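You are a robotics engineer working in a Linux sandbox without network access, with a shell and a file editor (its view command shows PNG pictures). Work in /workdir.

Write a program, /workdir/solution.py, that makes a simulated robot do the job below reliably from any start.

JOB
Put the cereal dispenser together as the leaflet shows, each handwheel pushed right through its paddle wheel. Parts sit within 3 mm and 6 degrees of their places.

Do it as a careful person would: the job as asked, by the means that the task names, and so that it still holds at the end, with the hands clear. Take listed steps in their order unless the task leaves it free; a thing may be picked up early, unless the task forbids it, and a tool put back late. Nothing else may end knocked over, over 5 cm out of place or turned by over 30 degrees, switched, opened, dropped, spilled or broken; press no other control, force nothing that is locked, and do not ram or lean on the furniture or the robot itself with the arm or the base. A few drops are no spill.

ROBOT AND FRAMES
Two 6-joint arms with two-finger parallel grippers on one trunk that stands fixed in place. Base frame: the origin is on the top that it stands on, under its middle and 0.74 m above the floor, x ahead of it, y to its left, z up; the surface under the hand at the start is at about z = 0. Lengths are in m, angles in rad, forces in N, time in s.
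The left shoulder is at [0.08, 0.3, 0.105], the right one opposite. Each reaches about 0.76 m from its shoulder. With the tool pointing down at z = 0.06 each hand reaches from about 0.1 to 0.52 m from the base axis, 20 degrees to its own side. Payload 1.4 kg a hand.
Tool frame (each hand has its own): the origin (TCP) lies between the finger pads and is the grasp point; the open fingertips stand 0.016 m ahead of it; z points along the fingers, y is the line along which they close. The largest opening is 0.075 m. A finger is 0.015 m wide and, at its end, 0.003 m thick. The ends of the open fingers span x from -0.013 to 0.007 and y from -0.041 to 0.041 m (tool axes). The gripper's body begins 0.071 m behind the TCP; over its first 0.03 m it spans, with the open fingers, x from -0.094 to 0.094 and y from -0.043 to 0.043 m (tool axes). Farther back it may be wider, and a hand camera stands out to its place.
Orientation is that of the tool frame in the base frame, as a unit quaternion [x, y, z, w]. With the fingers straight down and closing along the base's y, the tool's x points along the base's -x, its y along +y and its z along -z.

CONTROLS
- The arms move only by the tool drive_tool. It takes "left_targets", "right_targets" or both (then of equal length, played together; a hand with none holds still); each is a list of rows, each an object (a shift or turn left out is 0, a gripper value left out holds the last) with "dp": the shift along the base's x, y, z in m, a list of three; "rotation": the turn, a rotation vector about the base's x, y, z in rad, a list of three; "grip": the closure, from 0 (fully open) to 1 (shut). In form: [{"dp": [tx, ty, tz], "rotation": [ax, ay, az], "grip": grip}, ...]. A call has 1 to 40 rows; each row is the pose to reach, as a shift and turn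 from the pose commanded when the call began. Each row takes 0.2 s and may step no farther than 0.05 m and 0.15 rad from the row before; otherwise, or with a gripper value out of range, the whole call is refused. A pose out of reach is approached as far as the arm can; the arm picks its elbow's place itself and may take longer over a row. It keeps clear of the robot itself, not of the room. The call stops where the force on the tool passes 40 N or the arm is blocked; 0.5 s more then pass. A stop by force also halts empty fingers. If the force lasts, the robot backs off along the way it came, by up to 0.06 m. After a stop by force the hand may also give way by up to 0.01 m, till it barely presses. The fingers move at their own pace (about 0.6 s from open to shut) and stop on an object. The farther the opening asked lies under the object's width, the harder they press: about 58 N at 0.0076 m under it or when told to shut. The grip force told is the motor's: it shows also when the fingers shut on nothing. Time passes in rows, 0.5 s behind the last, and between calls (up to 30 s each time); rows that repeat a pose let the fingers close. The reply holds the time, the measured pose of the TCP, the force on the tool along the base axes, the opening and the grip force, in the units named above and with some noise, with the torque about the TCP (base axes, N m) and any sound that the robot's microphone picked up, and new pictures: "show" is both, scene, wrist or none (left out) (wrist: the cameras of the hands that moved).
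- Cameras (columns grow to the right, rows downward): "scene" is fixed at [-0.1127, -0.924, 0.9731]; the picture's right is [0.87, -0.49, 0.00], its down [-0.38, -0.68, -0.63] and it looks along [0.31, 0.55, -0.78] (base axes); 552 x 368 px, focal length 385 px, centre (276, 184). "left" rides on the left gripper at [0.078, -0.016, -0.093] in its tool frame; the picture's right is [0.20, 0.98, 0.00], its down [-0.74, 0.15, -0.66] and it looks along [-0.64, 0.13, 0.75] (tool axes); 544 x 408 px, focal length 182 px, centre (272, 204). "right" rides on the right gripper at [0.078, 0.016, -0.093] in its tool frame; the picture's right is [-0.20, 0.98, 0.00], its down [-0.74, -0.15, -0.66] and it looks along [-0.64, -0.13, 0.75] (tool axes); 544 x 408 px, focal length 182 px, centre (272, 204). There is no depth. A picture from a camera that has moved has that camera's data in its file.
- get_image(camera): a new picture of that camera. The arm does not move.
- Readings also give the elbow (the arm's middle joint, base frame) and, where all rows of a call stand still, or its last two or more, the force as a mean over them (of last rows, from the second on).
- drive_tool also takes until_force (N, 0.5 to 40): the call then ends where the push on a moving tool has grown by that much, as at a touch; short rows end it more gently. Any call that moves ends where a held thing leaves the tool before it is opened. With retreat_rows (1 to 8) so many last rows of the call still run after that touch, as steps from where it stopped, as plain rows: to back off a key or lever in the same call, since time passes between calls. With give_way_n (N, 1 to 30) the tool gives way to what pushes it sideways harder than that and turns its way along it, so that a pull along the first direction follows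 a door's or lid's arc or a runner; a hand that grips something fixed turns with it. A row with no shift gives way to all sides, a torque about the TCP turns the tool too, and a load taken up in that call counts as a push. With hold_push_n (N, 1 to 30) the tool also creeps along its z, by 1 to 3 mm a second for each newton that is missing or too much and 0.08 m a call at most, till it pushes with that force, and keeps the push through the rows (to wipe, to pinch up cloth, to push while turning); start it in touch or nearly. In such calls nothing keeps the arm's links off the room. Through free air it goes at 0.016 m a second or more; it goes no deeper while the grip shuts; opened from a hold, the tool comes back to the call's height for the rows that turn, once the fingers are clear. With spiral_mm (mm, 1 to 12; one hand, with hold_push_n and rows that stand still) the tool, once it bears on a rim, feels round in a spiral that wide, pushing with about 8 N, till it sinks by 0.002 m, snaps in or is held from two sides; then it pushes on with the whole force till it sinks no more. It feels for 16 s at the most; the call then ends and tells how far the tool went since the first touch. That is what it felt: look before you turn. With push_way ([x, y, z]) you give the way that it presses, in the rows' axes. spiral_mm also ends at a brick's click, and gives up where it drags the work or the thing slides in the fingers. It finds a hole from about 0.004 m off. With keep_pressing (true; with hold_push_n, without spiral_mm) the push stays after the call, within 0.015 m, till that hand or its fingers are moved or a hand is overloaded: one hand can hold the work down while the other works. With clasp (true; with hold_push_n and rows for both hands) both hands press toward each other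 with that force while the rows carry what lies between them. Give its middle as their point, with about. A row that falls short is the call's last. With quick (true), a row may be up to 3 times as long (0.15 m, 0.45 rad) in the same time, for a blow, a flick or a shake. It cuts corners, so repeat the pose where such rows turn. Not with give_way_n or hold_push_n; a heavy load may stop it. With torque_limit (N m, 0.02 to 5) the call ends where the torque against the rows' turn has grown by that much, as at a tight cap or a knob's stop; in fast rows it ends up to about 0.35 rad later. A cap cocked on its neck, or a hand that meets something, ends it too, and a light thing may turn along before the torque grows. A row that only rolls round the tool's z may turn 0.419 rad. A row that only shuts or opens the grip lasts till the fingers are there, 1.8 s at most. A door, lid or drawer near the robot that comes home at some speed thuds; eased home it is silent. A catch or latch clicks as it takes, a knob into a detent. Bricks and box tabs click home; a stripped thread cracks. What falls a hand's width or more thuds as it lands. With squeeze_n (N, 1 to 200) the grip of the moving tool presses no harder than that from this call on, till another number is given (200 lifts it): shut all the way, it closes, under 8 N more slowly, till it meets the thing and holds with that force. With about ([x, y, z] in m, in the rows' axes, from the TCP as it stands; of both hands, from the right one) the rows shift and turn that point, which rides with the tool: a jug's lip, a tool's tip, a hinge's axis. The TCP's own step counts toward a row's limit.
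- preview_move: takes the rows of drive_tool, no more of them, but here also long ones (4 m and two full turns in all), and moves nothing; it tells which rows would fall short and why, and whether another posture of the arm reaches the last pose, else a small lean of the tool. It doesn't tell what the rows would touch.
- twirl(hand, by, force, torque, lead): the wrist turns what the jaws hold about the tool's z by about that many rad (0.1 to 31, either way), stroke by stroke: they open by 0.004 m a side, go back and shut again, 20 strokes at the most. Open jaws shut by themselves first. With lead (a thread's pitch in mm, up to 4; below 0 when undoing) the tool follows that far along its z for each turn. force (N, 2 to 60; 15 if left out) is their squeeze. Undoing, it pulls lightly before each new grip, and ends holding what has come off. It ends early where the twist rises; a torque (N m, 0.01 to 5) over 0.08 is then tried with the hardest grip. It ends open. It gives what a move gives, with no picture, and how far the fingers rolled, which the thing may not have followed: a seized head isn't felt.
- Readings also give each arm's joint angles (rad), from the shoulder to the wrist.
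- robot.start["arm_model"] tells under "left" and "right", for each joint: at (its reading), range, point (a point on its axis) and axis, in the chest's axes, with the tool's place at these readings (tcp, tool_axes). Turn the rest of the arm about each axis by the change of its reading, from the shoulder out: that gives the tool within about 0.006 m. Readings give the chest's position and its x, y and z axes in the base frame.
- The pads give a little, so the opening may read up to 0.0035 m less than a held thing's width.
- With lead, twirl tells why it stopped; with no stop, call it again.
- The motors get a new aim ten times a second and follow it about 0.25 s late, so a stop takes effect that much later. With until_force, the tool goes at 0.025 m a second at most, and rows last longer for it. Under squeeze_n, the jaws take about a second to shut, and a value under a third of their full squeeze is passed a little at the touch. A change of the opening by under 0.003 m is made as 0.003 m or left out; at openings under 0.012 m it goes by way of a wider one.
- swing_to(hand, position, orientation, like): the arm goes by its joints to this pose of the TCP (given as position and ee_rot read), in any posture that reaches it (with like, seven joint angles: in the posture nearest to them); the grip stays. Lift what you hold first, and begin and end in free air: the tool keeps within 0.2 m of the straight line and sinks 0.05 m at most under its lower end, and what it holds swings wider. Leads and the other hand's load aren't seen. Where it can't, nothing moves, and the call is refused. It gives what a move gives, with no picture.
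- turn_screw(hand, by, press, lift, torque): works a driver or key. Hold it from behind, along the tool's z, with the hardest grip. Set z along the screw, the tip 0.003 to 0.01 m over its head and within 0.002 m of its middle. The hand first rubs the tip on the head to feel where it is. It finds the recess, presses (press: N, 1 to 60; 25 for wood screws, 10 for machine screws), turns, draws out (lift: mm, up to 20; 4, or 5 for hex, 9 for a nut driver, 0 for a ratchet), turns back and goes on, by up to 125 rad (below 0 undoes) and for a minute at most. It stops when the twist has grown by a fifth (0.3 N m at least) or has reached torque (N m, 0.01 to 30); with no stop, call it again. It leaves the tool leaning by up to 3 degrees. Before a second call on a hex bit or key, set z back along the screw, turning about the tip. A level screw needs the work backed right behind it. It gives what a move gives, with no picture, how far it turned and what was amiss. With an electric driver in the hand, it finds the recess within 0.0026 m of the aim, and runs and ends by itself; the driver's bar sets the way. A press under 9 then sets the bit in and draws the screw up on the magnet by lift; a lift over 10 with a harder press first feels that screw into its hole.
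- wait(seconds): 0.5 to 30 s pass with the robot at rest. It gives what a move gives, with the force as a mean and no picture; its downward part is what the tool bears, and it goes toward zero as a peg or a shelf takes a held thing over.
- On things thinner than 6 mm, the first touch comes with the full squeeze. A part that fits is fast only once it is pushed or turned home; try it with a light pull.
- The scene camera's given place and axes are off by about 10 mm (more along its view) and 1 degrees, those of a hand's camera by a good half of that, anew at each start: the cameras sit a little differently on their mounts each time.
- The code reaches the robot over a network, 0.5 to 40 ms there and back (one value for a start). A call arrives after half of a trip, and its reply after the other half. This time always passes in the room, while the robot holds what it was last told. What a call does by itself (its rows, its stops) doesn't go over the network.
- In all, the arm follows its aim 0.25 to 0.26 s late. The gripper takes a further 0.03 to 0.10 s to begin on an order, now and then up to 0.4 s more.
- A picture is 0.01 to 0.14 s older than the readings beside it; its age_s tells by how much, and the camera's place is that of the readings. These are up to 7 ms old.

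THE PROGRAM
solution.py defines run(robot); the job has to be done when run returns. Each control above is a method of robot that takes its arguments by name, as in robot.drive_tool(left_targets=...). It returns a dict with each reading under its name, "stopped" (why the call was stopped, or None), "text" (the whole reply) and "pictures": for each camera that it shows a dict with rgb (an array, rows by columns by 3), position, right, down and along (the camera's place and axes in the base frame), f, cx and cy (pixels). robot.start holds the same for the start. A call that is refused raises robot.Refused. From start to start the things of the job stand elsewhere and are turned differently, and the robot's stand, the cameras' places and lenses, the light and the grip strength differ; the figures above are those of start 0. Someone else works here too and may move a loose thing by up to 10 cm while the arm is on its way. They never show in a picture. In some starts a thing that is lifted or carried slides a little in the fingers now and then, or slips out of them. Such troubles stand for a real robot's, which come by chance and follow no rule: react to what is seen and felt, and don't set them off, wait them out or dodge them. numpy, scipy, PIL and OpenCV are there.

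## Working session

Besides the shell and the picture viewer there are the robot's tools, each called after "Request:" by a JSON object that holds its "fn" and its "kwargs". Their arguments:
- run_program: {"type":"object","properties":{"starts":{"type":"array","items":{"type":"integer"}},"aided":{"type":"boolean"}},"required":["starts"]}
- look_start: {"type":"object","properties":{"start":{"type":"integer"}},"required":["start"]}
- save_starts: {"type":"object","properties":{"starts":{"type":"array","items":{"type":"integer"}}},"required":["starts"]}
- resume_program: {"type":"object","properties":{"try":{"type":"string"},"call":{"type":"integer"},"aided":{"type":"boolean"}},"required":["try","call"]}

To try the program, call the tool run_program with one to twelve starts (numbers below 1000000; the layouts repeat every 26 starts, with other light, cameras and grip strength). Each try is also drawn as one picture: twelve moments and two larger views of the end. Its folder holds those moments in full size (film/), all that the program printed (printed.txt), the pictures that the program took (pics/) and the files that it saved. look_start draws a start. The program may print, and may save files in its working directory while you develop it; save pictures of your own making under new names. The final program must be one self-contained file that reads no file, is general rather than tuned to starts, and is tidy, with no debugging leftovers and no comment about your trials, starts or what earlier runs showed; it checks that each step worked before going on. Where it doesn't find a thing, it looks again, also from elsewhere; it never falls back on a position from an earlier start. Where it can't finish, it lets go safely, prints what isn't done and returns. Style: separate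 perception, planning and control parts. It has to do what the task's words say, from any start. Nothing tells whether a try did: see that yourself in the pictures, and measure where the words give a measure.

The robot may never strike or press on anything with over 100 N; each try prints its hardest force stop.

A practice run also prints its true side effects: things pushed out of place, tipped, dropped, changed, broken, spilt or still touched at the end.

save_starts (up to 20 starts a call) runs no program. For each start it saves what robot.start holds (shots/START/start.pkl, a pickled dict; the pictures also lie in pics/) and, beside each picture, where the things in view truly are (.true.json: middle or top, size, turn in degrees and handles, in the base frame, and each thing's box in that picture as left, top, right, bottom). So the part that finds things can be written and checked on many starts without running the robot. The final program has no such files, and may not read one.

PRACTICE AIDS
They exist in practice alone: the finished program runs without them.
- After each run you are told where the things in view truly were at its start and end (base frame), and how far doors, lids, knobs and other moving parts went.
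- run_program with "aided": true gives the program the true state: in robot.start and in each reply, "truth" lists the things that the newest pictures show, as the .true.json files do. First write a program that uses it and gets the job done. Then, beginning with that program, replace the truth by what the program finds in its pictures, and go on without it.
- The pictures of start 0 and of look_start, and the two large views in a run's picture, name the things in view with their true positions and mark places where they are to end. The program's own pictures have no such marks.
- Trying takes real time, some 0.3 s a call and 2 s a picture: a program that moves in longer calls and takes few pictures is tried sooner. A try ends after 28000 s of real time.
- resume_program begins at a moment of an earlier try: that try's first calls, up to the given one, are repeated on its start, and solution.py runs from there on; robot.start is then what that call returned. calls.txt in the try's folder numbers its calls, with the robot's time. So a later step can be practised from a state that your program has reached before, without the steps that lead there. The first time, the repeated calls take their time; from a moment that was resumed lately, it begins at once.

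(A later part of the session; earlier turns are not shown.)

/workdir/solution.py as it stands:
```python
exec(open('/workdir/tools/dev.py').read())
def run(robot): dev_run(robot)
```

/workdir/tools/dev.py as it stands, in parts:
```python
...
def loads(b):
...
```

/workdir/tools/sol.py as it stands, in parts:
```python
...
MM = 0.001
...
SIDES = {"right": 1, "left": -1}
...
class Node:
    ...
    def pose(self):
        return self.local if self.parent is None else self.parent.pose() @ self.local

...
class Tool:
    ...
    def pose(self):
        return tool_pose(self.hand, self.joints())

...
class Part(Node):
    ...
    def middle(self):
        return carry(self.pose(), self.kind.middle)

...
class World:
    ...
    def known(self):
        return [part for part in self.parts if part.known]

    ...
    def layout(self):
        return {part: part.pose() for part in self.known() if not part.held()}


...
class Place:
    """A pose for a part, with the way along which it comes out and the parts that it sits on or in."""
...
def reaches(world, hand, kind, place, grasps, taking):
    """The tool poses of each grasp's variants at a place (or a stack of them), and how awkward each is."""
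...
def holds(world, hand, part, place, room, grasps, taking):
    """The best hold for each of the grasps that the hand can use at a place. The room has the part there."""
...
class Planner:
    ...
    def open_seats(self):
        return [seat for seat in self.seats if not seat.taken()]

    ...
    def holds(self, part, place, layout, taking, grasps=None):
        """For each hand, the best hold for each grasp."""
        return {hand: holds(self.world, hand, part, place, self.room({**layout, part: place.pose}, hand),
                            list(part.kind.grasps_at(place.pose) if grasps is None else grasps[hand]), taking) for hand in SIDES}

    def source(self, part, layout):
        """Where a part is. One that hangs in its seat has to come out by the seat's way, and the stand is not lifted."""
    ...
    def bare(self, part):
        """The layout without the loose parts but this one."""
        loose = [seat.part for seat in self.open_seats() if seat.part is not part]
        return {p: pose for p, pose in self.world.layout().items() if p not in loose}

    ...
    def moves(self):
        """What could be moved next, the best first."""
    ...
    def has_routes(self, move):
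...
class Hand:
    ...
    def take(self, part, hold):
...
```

```bash
cd /workdir; sed -n 1,79p src/k_plan.py; sed -n 175,535p src/k_plan.py
```

```text
# ======================================================================================
# Planning: how to hold a part
# ======================================================================================

LEAST_GAP, LEAST_ROOM, LIFT = 5 * MM, 0.06, 0.025 * UP


class Place:
    """A pose for a part, with the way along which it comes out and the parts that it sits on or in."""

    def __init__(self, pose, way=LIFT, supports=()):
        self.pose, self.way, self.supports = pose, way, tuple(supports)


class Hold:
    """A way for a hand to hold a part at a place. The empty hand comes and goes by the shift back."""

    def __init__(self, hand, grasp, place, tool, back, cost):
        self.hand, self.grasp, self.place, self.tool, self.back, self.cost = hand, grasp, place, tool, back, cost


def reaches(world, hand, kind, place, grasps, taking):
    """The tool poses of each grasp's variants at a place (or a stack of them), and how awkward each is."""
    slants = kind.slants_at(place.pose) if taking and not place.supports else np.zeros(1)
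    tips = at(z=14) @ turned(rot_x(slants)) @ at(z=-14)
    variants = kind.symmetries[:, None] @ np.array([g.pose for g in grasps])[:, None, None] @ tips
    tools = place.pose[..., None, None, None, :, :] @ variants
    q, lifted = (joints_for(hand, pose) for pose in (tools, shifted(tools, place.way)))
    spare = np.minimum(world.tools[hand].spare(q), world.tools[hand].spare(lifted))
    costs = (np.array([g.cost for g in grasps])[:, None, None] + np.abs(slants) / (8 * DEG)
             + 2 * ramp(spare, 0.25, LEAST_ROOM) ** 2 + 0.6 * (q[..., 4] - np.pi / 2) ** 2 + 0.05 * q[..., 5] ** 2)
    for failed, gravity in world.setbacks:
        unlike = (apart(tools, failed.tool) / 0.03) ** 2 + (angle_between(tools, failed.tool) / (20 * DEG)) ** 2
        costs += (failed.hand == hand) * gravity * np.exp(-unlike)
    costs[(spare < LEAST_ROOM * min(grasps[0].margins, world.caution)) | (tools[..., 2, 2] > -0.2)] = np.inf
    return tools.reshape(tools.shape[:-4] + (-1, 4, 4)), costs.reshape(costs.shape[:-2] + (-1,))


def holds(world, hand, part, place, room, grasps, taking):
    """The best hold for each of the grasps that the hand can use at a place. The room has the part there."""
    found = {}
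    if not grasps:
        return found
    tools, costs = reaches(world, hand, part.kind, place, grasps, taking)
    openings = np.array([g.opening if taking else g.release() for g in grasps])
    top = carry(place.pose, part.kind.skin)[:, 2].max()
    for opening in set(openings):
        which, variant = np.nonzero(np.isfinite(costs) & (openings == opening)[:, None])
        if not len(which):
            continue
        tool, body = tools[which, variant], Body(world.tools[hand], room, opening)
        rise = np.maximum(top - carry(tool, [[0, 0, 0.016]])[:, :, 2], 0) + 0.012
        lengthwise, hooked = rise * tool[:, :3, 2] / np.minimum(tool[:, 2:3, 2], -0.5), np.abs(tool[:, 2:3, 1]) > 0.5
        backs = [np.where(hooked, lengthwise, rise * UP), lengthwise]
        if part.kind.tipped(place.pose):
            backs.append(0 * rise + 0.04 * place.pose[:3, 2] + 0.015 * UP)
        for back in backs:
            q = joints_for(hand, np.stack([shifted(tool, shift) for shift in (0, back / 2, back, place.way / 2, place.way)]))
            gap = body.clearance(q.reshape(-1, 6), (part,) + place.supports).reshape(5, -1).min(0)
            spare = body.spare(q[2])
            total = costs[which, variant] + 3 * ramp(gap, 0.012, LEAST_GAP) ** 2 + ramp(spare, 0.15, 0.03)
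            for k in np.flatnonzero((gap > LEAST_GAP * min(grasps[0].margins, world.caution)) & (spare > 0.03)):
                grasp = grasps[which[k]]
                if grasp not in found or total[k] < found[grasp].cost:
                    found[grasp] = Hold(hand, grasp, place, tool[k], back[k], total[k])
    return found


# ======================================================================================
# Planning: the leaflet's steps, and what to move next
# ======================================================================================

GENTLY, FIRMLY = ((2.2, 2.5), (3.4, 2.5), (4.6, 2.5)), ((2, 4), (3.5, 5))
SHAFT_AIMS = np.array([(0, 0, 1), (2.2, 0, 1), (-2.2, 0, 1), (0, 0, 3), (4, 0, 1.5), (-4, 0, 1.5), (0, 0, -1.2)]) * MM
PUSH_OPENING, RUN_UP, STAND_OFF = 9 * MM, 14 * MM, 36 * MM


def leaflet_seats(world):
    """The seats in the leaflet's order; the stand's x runs from its orange label to its green one."""
    def twins(name):
        return sorted(world.named(name), key=lambda part: carry(inverse(stand.part.pose()), part.middle())[0])

    def coloured(name):
        return world.named("orange " + name) + world.named("green " + name)

    stand = Seat(world.named("stand")[0], None, at(), (0, 0, 0), 0)
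    tray = Seat(world.named("tray")[0], stand, at(z=16), (0, 0, 20), 5, (), 3, 8)
    bridge = Seat(world.named("bridge")[0], stand, at(z=116), (0, 0, 29), 20)
    chutes = [Seat(part, bridge, at(x, 0, -10), (0, 0, 25), 16) for part, x in zip(twins("chute"), (-WINDOW_X, WINDOW_X))]
    paddles = [Seat(part, chute, at(z=51), (0, 0, 42), 22) for part, chute in zip(twins("paddle wheel"), chutes)]
    wheels = [Seat(part, chute, at(0, -10.3, HOLE_Z), (0, -70, 0), 61, FIRMLY, 2.8, 10)
              for part, chute in zip(coloured("handwheel"), chutes)]
    hoppers = [Seat(part, chute, at(z=60), (0, 0, 17), 6, GENTLY, 2.5, 3, (2.5, 0)) for part, chute in zip(twins("hopper"), chutes)]
    lids = [Seat(part, hopper, at(z=123), (0, 0, 16), 7, GENTLY, 2.5, 3, (-2.5, -2.5))
            for part, hopper in zip(coloured("lid"), hoppers)]
    return [tray, bridge] + chutes + paddles + wheels + hoppers + lids


class Move:
    """Taking a part and putting it on its seat or, with none, on the table, where the onward hold takes it again."""

    def __init__(self, part, take, put, seat=None, onward=None):
        self.part, self.take, self.put, self.seat, self.onward = part, take, put, seat, onward
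        self.cost = take.cost + put.cost


PARKED = {"left": posture("left", 65 * DEG, np.array(0.25), np.array(0.23), 25 * DEG),
          "right": posture("right", -95 * DEG, np.array(0.3), np.array(0.23), 25 * DEG)}
SITES = frame(np.mgrid[0.28:0.345:0.015, -0.34:-0.11:0.02, 0:1].reshape(3, -1, 1).transpose(1, 2, 0),
              rot_z(np.array([-98, -90, -82]) * DEG)).reshape(-1, 4, 4)
LOOKOUTS = np.array([  # distance from the shoulder's axis, height, pitch
    (140, 180, 15), (200, 200, 20), (280, 190, 10), (360, 190, 10), (250, 300, 40), (350, 300, 35), (280, 380, 60)]) * [MM, MM, DEG]
TABLE_SPOTS = np.mgrid[0.1:0.45:0.02, -0.8:0.38:0.02, 0:1].reshape(3, -1, 1).transpose(1, 2, 0)
UNREACHABLE, MOST_MOVES, SPACING = 12.0, 4, 0.016


def other(hand):
    return "left" if hand == "right" else "right"


def present_body(world, hand, opening=0.0):
    """An arm, with what it holds, in the room as it is now."""
    tool, idle = world.tools[hand], world.tools[other(hand)]
    room = Room(world.layout(), world.rests + arm_boxes(idle.hand, idle.joints()))
    load = [carry(part.local, part.kind.skin) for part in world.known() if part.parent is tool]
    return Body(tool, room, max(opening, tool.opening), *load)


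class Planner:
    def __init__(self, world):
        self.world, self.seats = world, leaflet_seats(world)
        self.stand = self.seats[0].support.part
        self.site = self.reviewed = None

    def open_seats(self):
        return [seat for seat in self.seats if not seat.taken()]

    def room(self, layout, hand):
        return Room(layout, self.world.rests + arm_boxes(other(hand), PARKED[other(hand)]))

    def holds(self, part, place, layout, taking, grasps=None):
        """For each hand, the best hold for each grasp."""
        return {hand: holds(self.world, hand, part, place, self.room({**layout, part: place.pose}, hand),
                            list(part.kind.grasps_at(place.pose) if grasps is None else grasps[hand]), taking) for hand in SIDES}

    def source(self, part, layout):
        """Where a part is. One that hangs in its seat has to come out by the seat's way, and the stand is not lifted."""
        if part is self.stand:
            return Place(layout[part], 0 * UP)
        for seat in self.seats:
            place = seat.place()
            if seat.part.kind is part.kind and seat.support.taken() and apart(place.pose, layout[part]) < seat.depth + 0.02:
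                return Place(layout[part], place.way, place.supports)
        return Place(layout[part])

    def present_hold(self, part):
        """How a part is held now, in the form in which holds are planned."""
        grasp = Grasp(inverse(part.local), part.grasp.width, part.grasp.opening, margins=0.4)
        hold = Hold(part.parent.hand, grasp, Place(part.pose()), part.parent.pose(), 0 * UP, 0.0)
        return {hold.hand: {grasp: hold}, other(hold.hand): {}}

    def as_held(self, move):
        """The hold at the end of a move, now that the part is in the fingers, or None if it is not possible."""
        place = move.seat.place() if move.seat else move.put.place
        puts = self.holds(move.part, place, self.world.layout(), False, self.present_hold(move.part))
        return next(iter(puts[move.put.hand].values()), None)

    def pushes(self, seat):
        """The hands and tool poses with which a seated handwheel can be pushed, the best first."""
        layout, outward, ranked = self.world.layout(), seat.direction(), []
        tools = seat.pose() @ at(0, KNOB_FACE + 5) @ turned(Rotation.random(3000, np.random.default_rng(0)).as_matrix()) @ at(z=-10)
        tools = tools[(tools[:, :3, 2] @ outward < 0) & (tools[:, 2, 2] < -0.1)]
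        for hand, tool in self.world.tools.items():
            body = Body(tool, self.room({p: pose for p, pose in layout.items() if p is not seat.part}, hand), PUSH_OPENING)
            touches = touching(hand, seat, tools)
            q = joints_for(hand, np.stack([shifted(touches, gap * outward) for gap in (0, STAND_OFF / 2, STAND_OFF)]))
            spare, gap = body.spare(q).min(0), body.clearance(q.reshape(-1, 6), seat.place().supports).reshape(3, -1).min(0)
            costs = 2 * ramp(spare, 0.25, LEAST_ROOM) ** 2 + 3 * ramp(gap, 0.025, LEAST_GAP) ** 2 + tools[:, :3, 2] @ outward + 0.05 * q[0, :, 5] ** 2
            ranked += [(costs[k], body, q[2, k], touches[k]) for k in np.flatnonzero((spare > LEAST_ROOM) & (gap > LEAST_GAP))]
        for _, body, front, touch in sorted(ranked, key=lambda entry: entry[0])[:8]:
            if Route(body, PARKED[body.hand], front).find(rounds=1) is not None:
                yield body.hand, touch

    def nudges(self, seat, lengthwise):
        """Hands and tool paths, in a tray's axes, that push two opposite walls of it from inside, the best first."""
        layout, ranked = {p: pose for p, pose in self.world.layout().items() if p is not seat.part}, []
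        turn, reach, lean = (ACROSS, 97.5, 24 * DEG) if lengthwise else (at(), 37.5, 14 * DEG)
        tips = np.array([at(0, side * reach, height, rot_x(side * lean))
                         for side, height in ((0, 36), (0, 10), (1, 9), (0, 10), (-1, 9), (0, 10), (0, 36))])
        for hand, tool in self.world.tools.items():
            body = Body(tool, self.room(layout, hand), PUSH_OPENING)
            for grasp in (g for flip in turns(rot_z, 2) for g in pinches(flip, 0, 0, 0, range(-40, 41, 10))):
                path = turn @ tips @ grasp.pose
                q = joints_for(hand, seat.pose() @ path)
                spare, gap = body.spare(q).min(), body.clearance(q, seat.place().supports).min()
                if spare > LEAST_ROOM and gap > LEAST_GAP / 2:
                    cost = grasp.cost + 2 * ramp(spare, 0.25, LEAST_ROOM) ** 2 + 3 * ramp(gap, 0.012, 0) ** 2
                    ranked.append((cost + np.abs(q[0] - tool.joints()) @ LEVERS, hand, path))
        return [(hand, path) for _, hand, path in sorted(ranked, key=lambda entry: entry[0])]

    def direct(self, part, goal, layout, seat=None):
        if part.held():
            takes = self.present_hold(part)
            puts = self.holds(part, goal, layout, False, takes)
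            return [Move(part, takes[hand][grasp], put, seat) for hand in SIDES for grasp, put in puts[hand].items()]
        puts = self.holds(part, goal, layout, False)
        takes = self.holds(part, self.source(part, layout), layout, True, puts)
        moves = [Move(part, take, puts[hand][grasp], seat) for hand in SIDES for grasp, take in takes[hand].items()]
        return sorted(moves, key=lambda move: move.cost)

    def layout_before(self, seat, layout, site=None):
        """How things will stand when it is this seat's turn."""
        earlier = self.seats[:self.seats.index(seat)]
        moved = {} if site is None else {self.stand: site}
        return {**layout, **moved, **{s.part: s.pose(site) for s in earlier if site is not None or not s.taken()}}

    def spots(self, part, layout, keep_free):
        """Poses in which the part can lie on the table, and a cost for how near they are to other things.

        Parts that are left out of the layout could be cleared away, at a cost.
        """
        kind = part.kind
        lies = kind.lies[:1] + [kind.nearest_lie(part.pose()), *kind.midways] * int(kind.tipped(part.pose()))
        step = (10 if kind.radius > 0.1 else 22.5) * DEG
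        poses = np.concatenate([frame(TABLE_SPOTS, rot_z(kind.headings(lie, step))).reshape(-1, 4, 4) @ lie for lie in lies])
        fixed = [box for hand in SIDES for box in arm_boxes(hand, PARKED[hand])]
        room = Room({p: pose for p, pose in layout.items() if p is not part}, self.world.rests + fixed + keep_free)
        gaps = room.floor_gaps(carry(poses, kind.skin)).min(1)
        poses, costs = poses[gaps > SPACING], 2.5 * ramp(gaps[gaps > SPACING], 0.06, SPACING) ** 2
        for p, pose in self.world.layout().items():
            if p not in layout and p is not part:
                costs += 2 * (Room({p: pose}, []).floor_gaps(carry(poses, kind.skin)).min(1) < SPACING + 0.01)
        return poses, costs

    def keep_free(self, part):
        """The table around the stand, where no part is to be set down; tall ones keep farther off."""
        margin = 45 if part.kind.middle[2] > 0.05 else 5
        here, site = self.stand.pose(), self.seats[0].support.pose(self.site)
        return [(here @ at(z=10), (145, 67, 10)), (site @ at(0, -margin, 10), (140 + margin, 62 + 2 * margin, 10))]

    def rough_costs(self, part, poses, partners, taking):
        """The least cost at each pose, by reach alone, of a hold together with its partner at the other end."""
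        best = np.full(len(poses), np.inf)
        for hand, paired in partners.items():
            grasps = sorted(paired, key=lambda grasp: paired[grasp].cost)[:10]
            near = np.flatnonzero(norm((poses[:, :3, 3] - arm_root(hand))[:, :2]) < 0.62)
            for rows in np.array_split(near, len(near) // 200 + 1) if grasps and len(near) else []:
                costs = reaches(self.world, hand, part.kind, Place(poses[rows]), grasps, taking)[1].min(-1)
                best[rows] = np.minimum(best[rows], (costs + [paired[g].cost for g in grasps]).min(-1))
        return best

    def set_aside(self, seat, layout, keep_free=()):
        """Moves that lay a part on the table where it can be taken to its seat from, the best first."""
        part = seat.part
        if part.times_moved >= MOST_MOVES and not part.held():
            return []
        source = Place(part.pose()) if part.held() else self.source(part, layout)
        takes = self.present_hold(part) if part.held() else self.holds(part, source, layout, True)
        later = self.layout_before(seat, layout, self.site)
        finals = self.holds(part, seat.place(self.site), later, False)
        poses, costs = self.spots(part, layout, self.keep_free(part) + list(keep_free))
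        costs += 2 * apart(poses, source.pose) + 2 * apart(poses, seat.pose(self.site))
        costs[(apart(poses, source.pose) < 0.03) & (angle_between(poses, source.pose) < 15 * DEG) & (not part.held())] = np.inf
        totals = costs + self.rough_costs(part, poses, takes, False)
        totals[np.isfinite(totals)] += self.rough_costs(part, poses[np.isfinite(totals)], finals, True)
        moves = []
        for _ in range(120):
            k = np.argmin(totals) if len(totals) else None
            if k is None or totals[k] > min([move.cost + 0.3 for move in moves], default=1e9):
                break
            totals[(apart(poses, poses[k]) < 0.03) & (angle_between(poses, poses[k]) < 12 * DEG)] += 0.5
            totals[k], spot = np.inf, Place(poses[k])
            again = self.holds(part, spot, later, True, finals)
            onward = min((Move(part, hold, finals[hand][grasp]) for hand in SIDES for grasp, hold in again[hand].items()),
                         key=lambda move: move.cost, default=None)
            for hand, puts in self.holds(part, spot, layout, False, takes).items() if onward else []:
                for grasp, put in puts.items():
                    moves.append(Move(part, takes[hand][grasp], put, onward=onward.take))
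                    moves[-1].cost += onward.cost + costs[k]
        return sorted(moves, key=lambda move: move.cost)

    def lay_down(self, part):
        """Moves that only get a held part safely onto the table; if the fingers stand out below it, to just above it."""
        layout, takes = self.world.layout(), self.present_hold(part)
        poses, costs = self.spots(part, layout, [])
        costs += 3 * apart(poses, part.pose()) + self.rough_costs(part, poses, takes, False)
        for height, pose in product((0.0, 0.006, 0.014), poses[np.argsort(costs)[:40]]):
            for hand, puts in self.holds(part, Place(shifted(pose, height * UP)), layout, False, takes).items():
                yield from (Move(part, takes[hand][grasp], put) for grasp, put in puts.items())

    def site_cost(self, site, takers, bound=np.inf):
        """How awkward the rest of the job is with the stand at this site; a part may have to change hands first."""
        total = 0.0
        for seat in self.open_seats()[::-1]:
            if total < bound:
                found = self.holds(seat.part, seat.place(site), self.layout_before(seat, {}, site), False)
                total += min([hold.cost + 6 * max(hold.cost - 1.2, 0) + 2.5 * (hand not in takers[seat])
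                              for hand in SIDES for hold in found[hand].values()] + [UNREACHABLE])
        return total

    def in_the_way(self, site, layout):
        """The seats whose parts lie where the stand would pass on its way to the site."""
        sweep = Room({}, [(blend(self.stand.pose(), site, share) @ at(z=10), (140, 62, 10)) for share in (0.3, 0.65, 1.0)], fixed=False)
        return [seat for seat in self.open_seats() if seat.part in layout
                and sweep.gaps(carry(layout[seat.part], seat.part.kind.skin) * [1, 1, 0]).min() < 0.012]

    def choose_site(self, layout):
        """Where the stand should be for the hands to work on it with ease, or None if it may as well stay."""
        here = self.stand.pose()
        takers = {seat: [hand for hand, found in self.holds(seat.part, Place(seat.part.pose()), {}, True).items() if found]
                  for seat in self.open_seats()}
        least, best = self.site_cost(here, takers) - 2.5, None
        sites = SITES[Room({}, self.world.rests).floor_gaps(carry(SITES, self.stand.kind.skin)).min(1) > 0.012]
        efforts = [20 * apart(site, here) + 6 * angle_between(site, here) + 2 * len(self.in_the_way(site, layout)) for site in sites]
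        for k in np.argsort(efforts)[:60]:
            cost = efforts[k] + self.site_cost(sites[k], takers, least - efforts[k] - 1)
            if cost < least - 1:
                least, best = cost + 0.7, sites[k]
        return best

    def shift_stand(self, layout):
        """Moves that bring the stand to a handy site, or clear its way there."""
        here = self.stand.pose()
        is_at = lambda pose: pose is not None and apart(here, pose) < 0.015 and angle_between(here, pose) < 5 * DEG
        if self.stand.times_moved >= MOST_MOVES:
            self.site = None
        elif not is_at(self.reviewed):
            self.reviewed, self.site = here, self.choose_site(layout)
        if self.site is not None and not is_at(self.site):
            blockers, slide = self.in_the_way(self.site, layout), Place(self.site, 0 * UP)
            for seat in blockers:
                yield from self.set_aside(seat, layout)[:3]
            if blockers:
                yield from self.make_way(self.set_aside(blockers[0], self.bare(blockers[0].part)))
            else:
                yield from self.direct(self.stand, slide, layout)[:4]
                yield from self.make_way(self.direct(self.stand, slide, self.bare(self.stand)))
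            self.reviewed = None
        self.site = None

    def bare(self, part):
        """The layout without the loose parts but this one."""
        loose = [seat.part for seat in self.open_seats() if seat.part is not part]
        return {p: pose for p, pose in self.world.layout().items() if p not in loose}

    def hinders(self, other, move):
        """Whether a loose part keeps a move from being made."""
        layout = {**self.bare(move.part), other: other.pose()}
        gap = Room({other: other.pose()}, []).floor_gaps(carry(move.put.place.pose, move.part.kind.skin)).min()
        return (move.onward and gap < SPACING + 0.002) or not all(
            holds(self.world, hold.hand, move.part, hold.place, self.room({**layout, move.part: hold.place.pose}, hold.hand),
                  [hold.grasp], hold is not move.put) for hold in (move.take, move.put, move.onward) if hold)

    def make_way(self, wanted):
        """Moves that clear away what hinders one of the wanted moves, the one that is least hindered first."""
        layout = self.world.layout()
        hindered = [([seat for seat in self.open_seats() if seat.part in layout and seat.part is not move.part
                      and self.hinders(seat.part, move)], move) for move in wanted[:10]]
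        for seats, move in sorted(hindered, key=lambda entry: len(entry[0]) + 9 * (not entry[0]))[:3]:
            half = np.abs(move.part.kind.skin).max(0) / MM + 60
            for seat in seats:
                yield from self.set_aside(seat, layout, [(hold.place.pose, half) for hold in (move.take, move.put)])[:2]

    def will_be_blocked(self, seat, layout):
        """Whether the growing dispenser would keep the hands from a part that is needed later."""
        later = self.layout_before(seat, layout)
        if self.direct(seat.part, seat.place(), later):
            return False
        takes = self.holds(seat.part, self.source(seat.part, layout), later, True)
        return min([hold.cost for hand in SIDES for hold in takes[hand].values()], default=UNREACHABLE) > 3.5

    def moves(self):
        """What could be moved next, the best first."""
        layout, seats = self.world.layout(), self.open_seats()
        first = seats[0]
        for seat in seats:
            if seat.part.held():
                if seat is first and self.stand.known and not seat.upset():
                    yield from (move for move in self.direct(seat.part, seat.place(), layout, seat) if move.put.cost < 5)
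                yield from self.set_aside(seat, layout)[:8]
                yield from self.lay_down(seat.part)
                return
        if not (first.part.known and self.stand.known):
            return
        yield from self.shift_stand(layout)
        for seat in seats[1:]:
            if seat.part.known and self.will_be_blocked(seat, layout):
                yield from self.set_aside(seat, layout)[:3]
        direct = self.direct(first.part, first.place(), layout, first)
        yield from (move for move in direct if move.cost < 6)
        yield from sorted(self.set_aside(first, layout) + direct, key=lambda move: move.cost + 2 * (move.seat is None))[:8]
        bare = self.bare(first.part)
        yield from self.make_way(self.direct(first.part, first.place(), bare, first))
        yield from self.make_way(self.set_aside(first, bare))

    def has_routes(self, move):
        part, tool, layout = move.part, self.world.tools[move.put.hand], self.world.layout()
        joints = lambda hold, shift: joints_for(tool.hand, shifted(hold.tool, shift))
        goal, rounds = joints(move.put, move.put.place.way), 3 if move.seat else 1
        if part.held():
            return Route(present_body(self.world, tool.hand), tool.joints(), goal).find() is not None
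        empty = Body(tool, self.room(layout, tool.hand), move.take.grasp.opening)
        laden = Body(tool, self.room({p: pose for p, pose in layout.items() if p is not part}, tool.hand), move.take.grasp.width,
                     carry(inverse(move.take.tool) @ move.take.place.pose, part.kind.skin))
        return ((part is self.stand or Route(laden, joints(move.take, move.take.place.way), goal).find(rounds) is not None)
                and Route(empty, PARKED[tool.hand], joints(move.take, move.take.back)).find(rounds=1) is not None)

    def next_move(self):
        """The best move that the arms find their way for; with none at the usual margins, narrower ones are tried."""
        for self.world.caution in (1.0, 0.45):
            for move in filter(self.has_routes, islice(self.moves(), 40)):
                return move
        return None


def showing(world, hand, poses, points):
    """How well, from 0 to 1, each of some points shows to a hand's camera past the open fingers, from each tool pose."""
    mount, balls = world.cameras[hand].local, gripper_balls(hand, WIDEST)[:FINGER_COUNT + 11]
    seen, centres = carry(inverse(poses @ mount), points), carry(inverse(mount), balls[:, :3])
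    hidden = np.any(unit(seen) @ unit(centres).T > np.cos((balls[:, 3] + 6 * MM) / norm(centres)), -1)
    return ramp(unit(seen)[..., 2], 0.6, 0.85) * np.minimum(0.25 / norm(seen), 1) * ~hidden


def lookouts(world, points, weights, visited):
    """Hands and tool poses from which to look at weighted points, the best first; what has been looked at counts less."""
    ranked = []
    for hand, pose in visited:
        weights = weights * (1 - 0.8 * showing(world, hand, pose, points))
    for hand, tool in world.tools.items():
        body = Body(tool, Room(world.layout(), arm_boxes(other(hand), PARKED[other(hand)])), WIDEST)
        q = np.concatenate([posture(hand, azimuth * DEG, *LOOKOUTS.T) for azimuth in range(-110, 111, 15)])
        q = np.concatenate([q + [0, 0, 0, 0, lean, roll] for lean, roll in ((0, 0), (0, -1.2), (0, 1.2), (-0.5, 0), (0.5, 0))])
        poses = tool_pose(hand, q[(tool.spare(q) > 0.1) & (body.clearance(q) > 0.03)])
        merits = showing(world, hand, poses, points) ** 2 @ weights
        for earlier_hand, earlier in visited:
            merits *= ramp(apart(poses @ world.cameras[hand].local, earlier @ world.cameras[earlier_hand].local), -0.02, 0.2)
        ranked += [(merit, hand, pose) for merit, pose in zip(merits, poses)]
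    return sorted(ranked, key=lambda entry: -entry[0])
```

```bash
cd /workdir; sed -n 1,120p src/j_room.py; grep -n "LEAFLET" src/*.py; grep -n "def bridge_kind" -A22 src/d_parts.py; sed -n 1,35p src/d_parts.py
```

```text
# ======================================================================================
# Planning: keeping clear of the room
# ======================================================================================

FIXTURES = [(at(0, 0, 55), (48, 48, 55)), (at(-45, 0, 250), (45, 30, 150)),
            (at(60, 300, 10), (36, 100, 10)), (at(60, -300, 10), (36, 100, 10)),
            (at(470, 100, 0, rot_y(25 * DEG)) @ at(50, 0, 150), (50, 350, 150))]
FAR_ENOUGH, FINGER_TRUST, LINK_DOUBT, TREMOR_ROOM, OVERHEAD = 0.06, 6 * MM, 14 * MM, 3 * MM, 0.165
FOOT_CENTRE, FOOT_HALF = np.array([0.067, 0.3, 0]), np.array([0.029, 0.109, 0.062])
OWN_RADII = np.r_[0.047, LINK_RADII[:5] - 4 * MM]
LEVERS = np.array([0.5, 0.5, 0.4, 0.3, 0.25, 0.15])


class Room:
    """Boxes around the fixtures, the parts of a layout and the arm that rests."""

    def __init__(self, layout, extras, fixed=True):
        boxes = [(pose, np.array(half) * MM, None) for pose, half in FIXTURES * fixed + extras]
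        boxes += [(pose @ frame(centre), half, part) for part, pose in layout.items() for centre, half in part.kind.shape.boxes]
        poses, self.halves, self.owners = (np.array(column) for column in zip(*boxes))
        self.centres, self.axes, self.parts = poses[:, :3, 3], poses[:, :3, :3], set(layout)
        self.reach = (np.abs(self.axes) @ self.halves[..., None])[..., 0] + FAR_ENOUGH

    def gaps(self, points, parts=(), credit=FINGER_TRUST):
        """Each point's distance from the nearest box; those of the given parts count as farther off by the credit."""
        flat = points.reshape(-1, 3)
        near = np.all((self.centres + self.reach > flat.min(0)) & (self.centres - self.reach < flat.max(0)), 1)
        axes = self.axes[near].transpose(2, 0, 1)
        local = axes.astype(np.float32) @ flat.T.astype(np.float32) - np.sum(axes * self.centres[near], 2, np.float32)[..., None]
        outside = np.maximum(np.abs(local) - self.halves[near].T[..., None].astype(np.float32), 0)
        distances = np.sqrt(np.sum(outside * outside, 0))
        distances[[owner in parts for owner in self.owners[near]]] += credit
        return distances.min(0, initial=1.0).reshape(points.shape[:-1])

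    def floor_gaps(self, points, below=0.14, cell=4 * MM):
        """Each point's distance, as seen from above, from the boxes that begin below that height."""
        free = np.ones(np.ceil((TABLE_HIGH - TABLE_LOW) / cell).astype(int)[::-1], np.uint8)
        signs = np.stack(np.meshgrid(*3 * [(-1, 1)]), -1).reshape(-1, 3)
        for centre, axes, half in zip(self.centres, self.axes, self.halves):
            corners = centre + signs * half @ axes.T
            if corners[:, 2].min() < below:
                cv2.fillConvexPoly(free, cv2.convexHull(np.round((corners[:, :2] - TABLE_LOW) / cell).astype(np.int32)), 0)
        gaps = cv2.distanceTransform(np.pad(free[1:-1, 1:-1], 1), cv2.DIST_L2, 5) * cell
        cells = np.clip(np.round((points[..., :2] - TABLE_LOW) / cell).astype(int), 0, np.array(free.shape[::-1]) - 1)
        return gaps[cells[..., 1], cells[..., 0]]


class Body:
    """An arm in a room, with its opening and the points of what it carries, in the tool's axes."""

    def __init__(self, tool, room, opening, load=np.zeros((0, 3))):
        self.hand, self.spare, self.room, self.laden = tool.hand, tool.spare, room, len(load) > 0
        self.misreading = tool.misreading()
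        self.balls = np.concatenate([gripper_balls(tool.hand, opening), np.c_[load, np.full(len(load), 2 * MM)]])

    def own_gaps(self, q):
        """The gaps from the hand to the arm's own shoulder and links, and to both arms' feet; the robot goes by its readings for these."""
        points, axes, tool = arm_chain(self.hand, q - self.misreading)
        hand, own = carry(tool, self.balls[:, :3]), np.concatenate([points[:, 1:2], link_centres(points, axes)[:, :5]], 1)
        foot = norm(np.maximum(np.abs(np.where([0, 1, 0], np.abs(hand), hand) - FOOT_CENTRE) - FOOT_HALF, 0))
        return np.minimum((norm(hand[:, :, None] - own[:, None]) - OWN_RADII).min(2), foot) - self.balls[:, 3] - TREMOR_ROOM

    def clearance(self, q, trusted=None):
        """The least gap to the room and the arm itself. Fingers may come near trusted parts; the unseen links keep well off all."""
        points, axes, tool = arm_chain(self.hand, q)
        hand, radii = carry(tool, self.balls[:, :3]), self.balls[:, 3]
        fingers, rest = hand[:, :FINGER_COUNT], hand[:, FINGER_COUNT:]
        credit = 0.0 if trusted is None else FINGER_TRUST
        gaps = [np.minimum(self.room.gaps(fingers, trusted or ()), fingers[..., 2] + credit) - radii[:FINGER_COUNT],
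                np.minimum(self.room.gaps(rest), rest[..., 2]) - radii[FINGER_COUNT:],
                self.room.gaps(link_centres(points, axes), self.room.parts, -LINK_DOUBT) - LINK_RADII, self.own_gaps(q)]
        return np.minimum(np.concatenate(gaps, 1).min(1), FAR_ENOUGH)


def posture(hand, azimuth, radius, height, pitch):
    """Joint angles that put the tool that far from the shoulder's axis and over the table, leaning outward."""
    pose = frame(arm_root(hand) * [1, 1, 0], rot_z(azimuth)) @ frame(np.stack([radius, 0 * radius, height], -1), rot_y(-pitch) @ FINGERS_DOWN)
    return joints_for(hand, pose)


def arm_boxes(hand, q):
    """Boxes, as (pose, half sizes in millimetres), around an arm; the robot wants much room at its links."""
    points, axes, tool = arm_chain(hand, q)
    boxes = [(frame(centre), 3 * [radius / MM + 45 - 15 * (k < 3)]) for k, (centre, radius) in enumerate(zip(link_centres(points, axes), LINK_RADII))]
    return boxes + [(frame(arm_root(hand) - 0.03 * UP), (48, 48, 78)), (tool @ at(6, 0, -115), (103, 50, 50)),
                    (tool @ at(-30, 0, -26), (45, 50, 42))]


def between(start, end, spacing):
    shares = np.linspace(0, 1, int(np.abs(end - start) @ LEVERS / spacing) + 2)
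    return start + shares[:, None] * (end - start)


def dense(path, spacing):
    return np.concatenate([between(a, b, spacing)[:-1] for a, b in zip(path, path[1:])] + [path[-1:]])


class Route:
    """Finds a way between two postures. An empty hand keeps over the height of all loose things where it can."""

    def __init__(self, body, start, goal):
        self.body, self.ends, self.climb = body, np.array([start, goal]), 0.0
        self.end_gaps, self.end_tools = body.clearance(self.ends), tool_pose(body.hand, self.ends)

    def lay_nodes(self, random):
        """Postures near each end, and travelling postures in between."""
        body, tools = self.body, self.end_tools
        nearby = [shifted(tool, height * way) for tool in tools for way in (UP, -tool[:3, 2])
                  for height in (0.015, 0.03, 0.05, 0.08, 0.11)]
        for tool in tools:
            sizes = random.uniform(0.1, 1, (130, 1))
            shifts = sizes * (0.13 * UP + 0.05 * random.normal(size=(130, 3)))
            twists = Rotation.from_rotvec(sizes * 0.25 * random.normal(size=(130, 3))).as_matrix()
            nearby += list(frame(tool[:3, 3] + shifts, twists @ tool[:3, :3]))
        radius, height, pitch = np.meshgrid(np.arange(0.13, 0.42, 0.07), np.arange(0.07, 0.45, 0.06), np.arange(0, 61, 20) * DEG)
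        levels = posture(body.hand, 0.0, radius.ravel(), height.ravel(), pitch.ravel())
        bends = random.uniform(0.1, 1, (100, 1, 1)) * 0.25 * random.normal(size=(100, 2, 6))
        nodes = [np.concatenate([joints_for(body.hand, np.array(nearby)), *(self.ends + bends)])]
src/f_world.py:182:LEAFLET_X, LEAFLET_Y, SPARE_HOPPERS = 0.47, -0.25, 2
src/f_world.py:187:    behind = (spots[..., 0] > LEAFLET_X - margin) & (spots[..., 1] > LEAFLET_Y)
120:def bridge_kind():
121-    s = Shape("black")
122-    edge = [(-140, -22), (-96, -22), (-96, -36), (-24, -36), (-24, -18), (24, -18), (24, -36), (96, -36), (96, -22), (140, -22)]
123-    outline = np.array(edge + [(-x, -y) for x, y in edge])
124-    s.loft([(outline, -5.8), (outline, 5.8)], solid=False)
125-    for facing in (-1, 1):
126-        s.plate(24, 18, 6 * facing, facing=facing)
127-        for side in (-1, 1):
128-            s.plate(22, 22, 6 * facing, at(side * 118), facing)
129-            s.mark(circle(5.5, 12), at(side * PIN_X, 0, 6 * facing, rot_x((1 - facing) * np.pi / 2)))
130-            for bar in (-1, 1):
131-                s.plate(36, 6.9, 6 * facing, at(side * WINDOW_X, bar * 29.1), facing)
132-                s.plate(6.9, 22.2, 6 * facing, at(side * WINDOW_X + bar * 29.1), facing)
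133-    for side in (-1, 1):
134-        s.loft([(square(22.2, 22.2), 5.8), (square(22.2, 22.2), -5.8)], at(side * WINDOW_X), caps=(1, -1), solid=False)
135-        for bar in (-1, 1):
136-            s.keep_clear(36, 6.9, -6, 6, side * WINDOW_X, bar * 29.1)
137-            s.keep_clear(6.9, 22, -6, 6, side * WINDOW_X + bar * 29.1)
138-        s.keep_clear(22, 22, -6, 6, side * 118)
139-    s.keep_clear(24, 18, -6, 6)
140-    symmetries = np.concatenate([turns(rot_z, 2), turns(rot_z, 2) @ turned(rot_x(np.pi))])
141-    rescues = pinches(at(z=6), 9, 36, 46, range(-30, 31, 10), -10, 0.7)
142-    rescues += [g for side in (-1, 1) for x in (-WINDOW_X, WINDOW_X)


# ======================================================================================
# The parts: how they look, lie and may be held
# ======================================================================================

def turns(rotate, count):
    return turned(rotate(np.arange(count) * 2 * np.pi / count))


class Grasp:
    """The tool's pose in a part's axes, with the width gripped and the opening to come in with.

    A grasp that is only planned keeps the full margins; one that has been made needs just a share of them.
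    """

    def __init__(self, pose, width, opening, cost=0.0, margins=1.0):
        self.pose, self.width, self.opening, self.cost, self.margins = pose, width, opening, cost, margins

    def release(self):
        return min(self.opening, self.width + 13 * MM)


def pinches(spot, depth, width, opening, leans, best_lean=0, cost=0.0):
    """Grasps that close along the spot's y, with the fingertips that far below it, at each lean."""
    tip = np.array([(6, 0, 16), (-3, 0, 16), (-11, 0, 11), (-29, 0, -11), (-65, 0, -51)])
    found = []
    for lean in leans:
        rotation = rot_y(-lean * DEG) @ FINGERS_DOWN
        height = -depth - (tip @ rotation.T)[:, 2].min()
        back = -(rotation @ [-1, 0, 16 - min(depth / 2, 8)])[0]
        found.append(Grasp(spot @ at(back, 0, height, rotation), width * MM, opening * MM, cost + ((lean - best_lean) / 40) ** 2))
    return found
```

```bash
cd /workdir; export OMP_NUM_THREADS=1 OPENBLAS_NUM_THREADS=1; sed -n 142,147p src/d_parts.py; sed -n 120,184p src/j_room.py; sed -n 176,189p src/f_world.py; sed -n 216,286p src/f_world.py; grep -n "cp_" -B3 -A8 tools/dev.py | head -60
```

```text
    rescues += [g for side in (-1, 1) for x in (-WINDOW_X, WINDOW_X)
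                for g in pinches(at(x, side * 29.1, 6), 10.5, 13.8, 28, range(-30, 31, 15), 0, 2.0)]
    return Kind(s, symmetries, [at(z=6)], pinches(at(z=6), 10.5, 36, 58, range(-30, 31, 10), -10),
                slants=(0, -6, 6, -12, 12), rescues=rescues)


        nodes = [np.concatenate([joints_for(body.hand, np.array(nearby)), *(self.ends + bends)])]
        groups = [-1 - np.arange(len(nodes[0]))]
        for heading in self.ends[:, 0]:
            for roll in self.ends[:, 5]:
                nodes.append(np.c_[np.full(len(levels), heading), levels[:, 1:5], np.full(len(levels), roll)])
                groups.append(np.arange(len(levels)))
        usable = body.spare(np.concatenate(nodes)) > 0.07
        self.nodes, self.groups = np.concatenate(nodes)[usable], np.concatenate(groups)[usable]

    def slack(self, q, margin):
        """The clearance beyond the margin, which shrinks toward the two ends."""
        travel = np.abs(q[:, None] - self.ends) @ LEVERS
        gaps = self.body.clearance(q) - np.minimum((self.end_gaps - 3 * MM + 0.06 * travel).min(1), margin)
        places, ends = tool_pose(self.body.hand, q)[:, :3, 3], self.end_tools[:, :3, 3]
        lowest = (ends[:, 2] - 0.05 + self.climb * norm(places[:, None, :2] - ends[:, :2])).min(1)
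        return np.minimum(gaps, places[:, 2] - np.minimum(lowest, OVERHEAD))

    def is_straight(self, margin):
        return self.passable(*self.ends, margin)

    def passable(self, a, b, margin):
        q = between(a, b, 0.015)
        return all(len(part) == 0 or self.slack(part, margin).min() >= 0 for part in (q[2::4], q))

    def search(self, margin, patience=120):
        clear = self.slack(self.nodes, margin) >= 0
        nodes, groups = np.concatenate([self.ends, self.nodes[clear]]), np.r_[-1000, -1001, self.groups[clear]]
        places = tool_pose(self.body.hand, nodes)[:, :3, 3]
        lengths = norm((nodes[:, None] - nodes) * LEVERS) + norm(places[:, None] - places)
        linked = (np.argsort(np.argsort(lengths, 1), 1) < 12) | (groups[:, None] == groups)
        lengths, checked = (lengths + 0.01) * (linked | linked.T), set()
        for _ in range(patience):
            before = dijkstra(csr_matrix(lengths), indices=1, return_predecessors=True)[1]
            if before[0] < 0:
                break
            path = [0]
            while path[-1] != 1:
                path.append(before[path[-1]])
            failed = [(a, b) for a, b in zip(path, path[1:])
                      if (a, b) not in checked and not self.passable(nodes[a], nodes[b], margin)]
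            if not failed:
                return self.shortened(list(nodes[path]), margin)
            checked.update(zip(path, path[1:]))
            for a, b in failed:
                lengths[a, b] = lengths[b, a] = 0
        return None

    def shortened(self, path, margin):
        for k in range(len(path) - 2):
            for skip in range(len(path) - 1, k + 1, -1):
                if self.passable(path[k], path[skip], margin):
                    del path[k + 1:skip]
                    break

    def find(self, rounds=4):
        """The way with the widest margin, or None. Each further round lays other nodes and asks for a little less."""
        random = np.random.default_rng(0)
        for least in np.linspace(0.006, 0.003, rounds):
            self.lay_nodes(random)
            for self.climb, margin in ((1.4, 0.028), (0.0, 0.028), (0.0, 0.018), (0.0, 0.01), (0.0, least))[self.body.laden:]:
                path = self.ends if self.is_straight(margin) else self.search(margin)
                if path is not None:
                    return path
        return None
def joints_read(reply, hand):
    """The posture as the motors read it; the tool's pose tells it more steadily than the joints' angles."""
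    return joints_for(hand, frame(reply[hand + "_position"], Rotation.from_quat(reply[hand + "_ee_rot"]).as_matrix()))


TABLE_LOW, TABLE_HIGH = np.array([-0.06, -0.92]), np.array([0.6, 0.41])
LEAFLET_X, LEAFLET_Y, SPARE_HOPPERS = 0.47, -0.25, 2


def open_table(spots, margin=0.0):
    """Whether places on the table are clear of the robot's trunk and, by the margin, of where the leaflet stands."""
    behind = (spots[..., 0] > LEAFLET_X - margin) & (spots[..., 1] > LEAFLET_Y)
    return np.all((spots > TABLE_LOW) & (spots < TABLE_HIGH), -1) & (norm(spots) > 0.07) & ~behind

        chute, paddle, hopper = chute_kind(), paddle_kind(), hopper_kind()
        kinds = [("stand", stand_kind()), ("tray", tray_kind()), ("bridge", bridge_kind())]
        for colour in ("orange", "green"):
            kinds += [("chute", chute), ("paddle wheel", paddle), ("hopper", hopper),
                      (colour + " handwheel", handwheel_kind(colour)), (colour + " lid", lid_kind(colour))]
        self.parts = [Part(self.belief, name, kind) for name, kind in kinds + SPARE_HOPPERS * [("hopper", hopper)]]
        self.rests, self.setbacks, self.bare_spots, self.caution = [], [], [], 1.0

    def note(self, reply):
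        for hand, tool in self.tools.items():
            tool.moved(joints_read(reply, hand), reply[hand + "_finger_gap"])

    def named(self, name):
        return [part for part in self.parts if part.name == name]

    def known(self):
        return [part for part in self.parts if part.known]

    def held(self):
        return [part for part in self.parts if part.held()]

    def bears(self, part):
        return any(other.parent is part for other in self.parts)

    def has_room(self, part):
        """Whether a part on the table would be clear of the other parts where it is believed to lie."""
        others = [other for other in self.known() if other is not part and not other.held() and not other.misses]
        return not any(part.overlaps(other) or other.overlaps(part) for other in others)

    def lose(self, part):
        """Believes a part to have fallen from where it was, with all that it bore."""
        for other in self.parts:
            if other.parent is part:
                self.lose(other)
        part.put(None, part.pose(), spread(50, 30))
        part.known, part.fallen = False, True

    def hear_fall(self):
        """What has landed with a thud may have been one of the towers on the bridge, or may have struck one."""
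        for part in self.named("chute") + self.named("hopper"):
            part.suspect |= part.seated()

    def forget(self, part):
        """Notes that a hand's camera has not found a part where it was believed to lie."""
        part.known = False
        self.bare_spots.append((part.kind, part.pose()))

    def drop_phantoms(self):
        """A hopper cannot stand in the leaflet, and of two alike parts that seem to lie in one place one has yet to be found."""
        for part in self.named("hopper"):
            if part.known and part.parent is None and not open_table(part.middle()[:2], -0.015):
                self.forget(part)
        for pair in combinations([part for part in self.known() if part.parent is None], 2):
            if pair[0].kind is pair[1].kind and norm(pair[0].middle() - pair[1].middle()) < 0.6 * pair[0].kind.radius:
                min(pair, key=lambda part: part.credit).known = False

    def best_hoppers(self):
        """The two likeliest; one that seems to stand right at the leaflet may be no more than the lines printed on it."""
        merit = lambda part: part.credit * part.known * (1 if open_table(part.middle()[:2], 0.035) else 0.1)
        return sorted(self.named("hopper"), key=merit, reverse=True)[:2]

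    def drop_spares(self):
        self.parts = [part for part in self.parts if part.name != "hopper" or part in self.best_hoppers()]

    def missing(self):
        """The parts whose places are not known for sure."""
        parts = [part for part in self.parts if part.name != "hopper"] + self.best_hoppers()
        return [part for part in parts if not part.known or part.misses and part.parent is None or part.sightings < 1 + part.kind.shape.clear]

    def layout(self):
        return {part: part.pose() for part in self.known() if not part.held()}
55-def checkpoint(job,tag=''):
56-    for h in job.hands.values(): h.arm.reply={k:v for k,v in h.arm.reply.items() if k!='pictures'}
57-    v=job.eyes.views; job.eyes.views={}
58:    open('cp_%d.pkl'%REC.n,'wb').write(dumps(job,job.world)); log('CHECKPOINT',tag); job.eyes.views=v
59-def short(p): return ''.join(w[:2] for w in p.name.split())
60-def true_of(p,W):
61-    T=getattr(REC,'T',None)
62-    if not T: return None
63-    REC.truth.update({t['name']:t for t in T if 'stand' in t['name']}); st=REC.truth.get('dispenser stand'); c=[t for t in T if TN.get(t['name'])==p.name]
64-    if not c or not st: return None
65-    S=frame((*st['centre'][:2],0),rot_z(st['yaw']*DEG)); m=carry(inverse(W.named('stand')[0].pose()),p.middle())
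66-    t=min(c,key=lambda t:norm(carry(inverse(S),np.array(t['centre']))-m))
--
133-    global REC
134-    hook(steps); REC=Rec(robot,resume[1] if resume else 0)
135-    if resume:
136:        job=loads(open(min(glob.glob('/workdir/runs/%s*/cp_%d.pkl'%resume),key=len),'rb').read()); Job.survey=lambda s:None
137-        job.eyes.views={h:View(pickle.load(open('/workdir/shots/0/start.pkl','rb'))['pictures'][h]) for h in SIDES}
138-    else: job=Job(REC)
139-    try:
140-        try: job.assemble(); log('FINISHED')
141-        except (DeadEnd,Trouble,robot.Refused) as r: log('STOPPING',r)
142-        job.finish(); job.eyes.look('scene')
143-        for s in job.planner.seats if job.planner else ():
144-            r=true_of(s.part,job.world)
```

```bash
cd /workdir; export OMP_NUM_THREADS=1 OPENBLAS_NUM_THREADS=1; COLS=2 python3 tools/relook.py 104_start491 117,122,139,136 1
```

```text
117 orli 0.61/160 ch 0.47/30 ch 0.57/129 grha 0.59/36 pawh 0.46/81 st 0.51/715 ho 0.35/161 ho 0.40/303
122 orli 0.71/158 orha 0.71/101 ch 0.65/110 pawh 0.49/77 ch 0.56/54 !grha 0.49/13 st 0.50/234 !ho 0.10/201 ho 0.39/29 tr 0.42/72
139 ch 0.67/120 grli 0.59/113 !pawh 0.05/10 ho 0.58/451 ho 0.47/261 st 0.34/62 tr 0.52/150
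136 grli 0.66/92 grha 0.60/66 pawh 0.53/190 ho 0.61/398 ho 0.43/151
```

View /workdir/view/a.png

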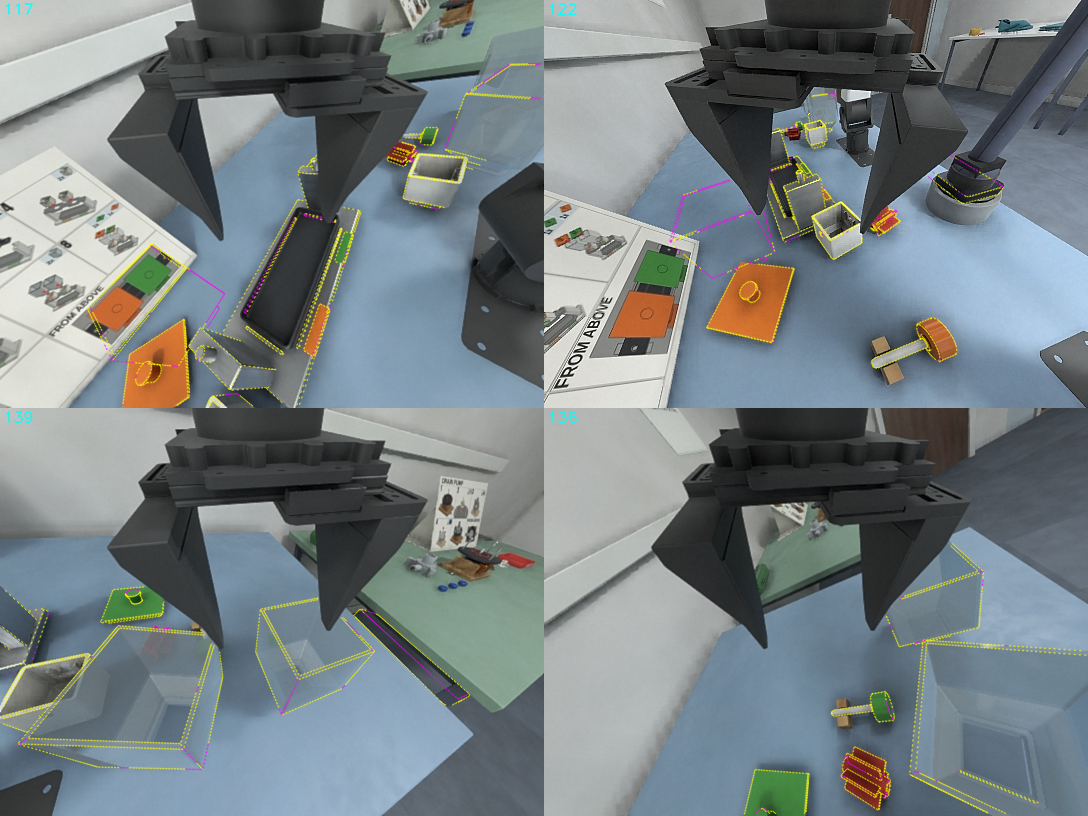

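```bash
cd /workdir; export OMP_NUM_THREADS=1 OPENBLAS_NUM_THREADS=1; grep -n "fallen" src/*.py | cut -c1-170; cat > /tmp/x1.py <<'E'
exec(open('/workdir/tools/dev.py').read())
import time
job=loads(open('/workdir/runs/104_start496/cp_174.pkl','rb').read())
P=job.planner; W=job.world; seat=P.open_seats()[0]; part=seat.part
print(part.name,part.pose().round(3),part.times_moved,[ (p.name,(p.middle()/MM).round()) for p in W.known()])
for W.caution in (1,0.45):
    L=W.layout()
    for lay,name in ((L,'all'),(P.bare(part),'bare')):
        t=P.holds(part,P.source(part,lay),lay,True)
        print(W.caution,name,{h:[round(x.cost,1) for x in v.values()] for h,v in t.items()})
    for h in SIDES:
        tools,costs=reaches(W,h,part.kind,Place(part.pose()),list(part.kind.grasps),True)
        print(h,costs.min(1).round(1))
    t0=time.time(); ms=list(islice(P.moves(),40)); print(len(ms),time.time()-t0)
    print([(m.part.name,m.take.hand,round(m.cost,1),P.has_routes(m)) for m in ms[:6]])
E
python3 /tmp/x1.py
```

```text
src/d_parts.py:41:    further grasps for a part that has fallen over, and midways are poses to leave it in on its way back to its usual lie.
src/f_world.py:123:        self.fallen = self.belied = self.suspect = False
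src/f_world.py:246:        """Believes a part to have fallen from where it was, with all that it bore."""
src/f_world.py:251:        part.known, part.fallen = False, True
src/g_sight.py:129:        if part.fallen and part.parent is None:
src/g_sight.py:260:        """Looks all over the picture for a part that is not where it was believed to be. A fallen one may lie in any way."""
src/g_sight.py:261:        lies = part.kind.lies if part.fallen else part.kind.lies[:1]
src/g_sight.py:264:        if part.fallen and self.tool:
src/p_job.py:154:    def has_fallen_in(self, seat):
src/p_job.py:155:        """Looks whether a part that is nowhere on the table has fallen into its seat."""
src/p_job.py:167:        if self.planner.stand.known and not seats[0].part.known and self.has_fallen_in(seats[0]):
bridge [[-0.   -1.    0.    0.44]
 [ 1.   -0.   -0.    0.1 ]
 [ 0.    0.    1.    0.01]
 [ 0.    0.    0.    1.  ]] 1 [('stand', array([ 293., -184.,   66.])), ('tray', array([ 292., -185.,   25.])), ('chute', array([105., -49.,  33.])), ('paddle wheel', array([ 143., -493.,   19.])), ('hopper', array([123.,  98.,  65.])), ('orange handwheel', array([225., 162.,  18.])), ('orange lid', array([ 240., -694.,   16.])), ('chute', array([ 183., -408.,   33.])), ('paddle wheel', array([275.,  71.,  19.])), ('hopper', array([ 386., -386.,   64.])), ('green handwheel', array([ 223., -565.,   17.])), ('green lid', array([ 334., -546.,   15.]))]Traceback (most recent call last):
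  File "/tmp/x1.py", line 9, in <module>
    t=P.holds(part,P.source(part,lay),lay,True)
                   ~~~~~~~~^^^^^^^^^^
  File "/workdir/tools/sol.py", line 1901, in source
    if seat.part.kind is part.kind and seat.support.taken() and apart(place.pose, layout[part]) < seat.depth + 0.02:
                                                                                  ~~~~~~^^^^^^
KeyError: <sol.Part object at 0x7fc71b3ce710>
```

```bash
cd /workdir; export OMP_NUM_THREADS=1 OPENBLAS_NUM_THREADS=1; sed -i 's/^print(part.name,part.pose.*/part.known=True; print(part.middle())/' /tmp/x1.py; python3 /tmp/x1.py
```

```text
[0.44 0.1  0.01]
1 all {'right': [], 'left': []}
1 bare {'right': [], 'left': []}
right [inf inf inf inf inf inf 2.6]
left [0.6 0.3 0.4 0.3 0.3 0.7 1.2]
0 0.861046314239502
[]
0.45 all {'right': [], 'left': []}
0.45 bare {'right': [], 'left': []}
right [inf inf inf inf inf 4.1 2.6]
left [0.6 0.3 0.4 0.3 0.3 0.7 1.2]
0 0.7085840702056885
[]
```

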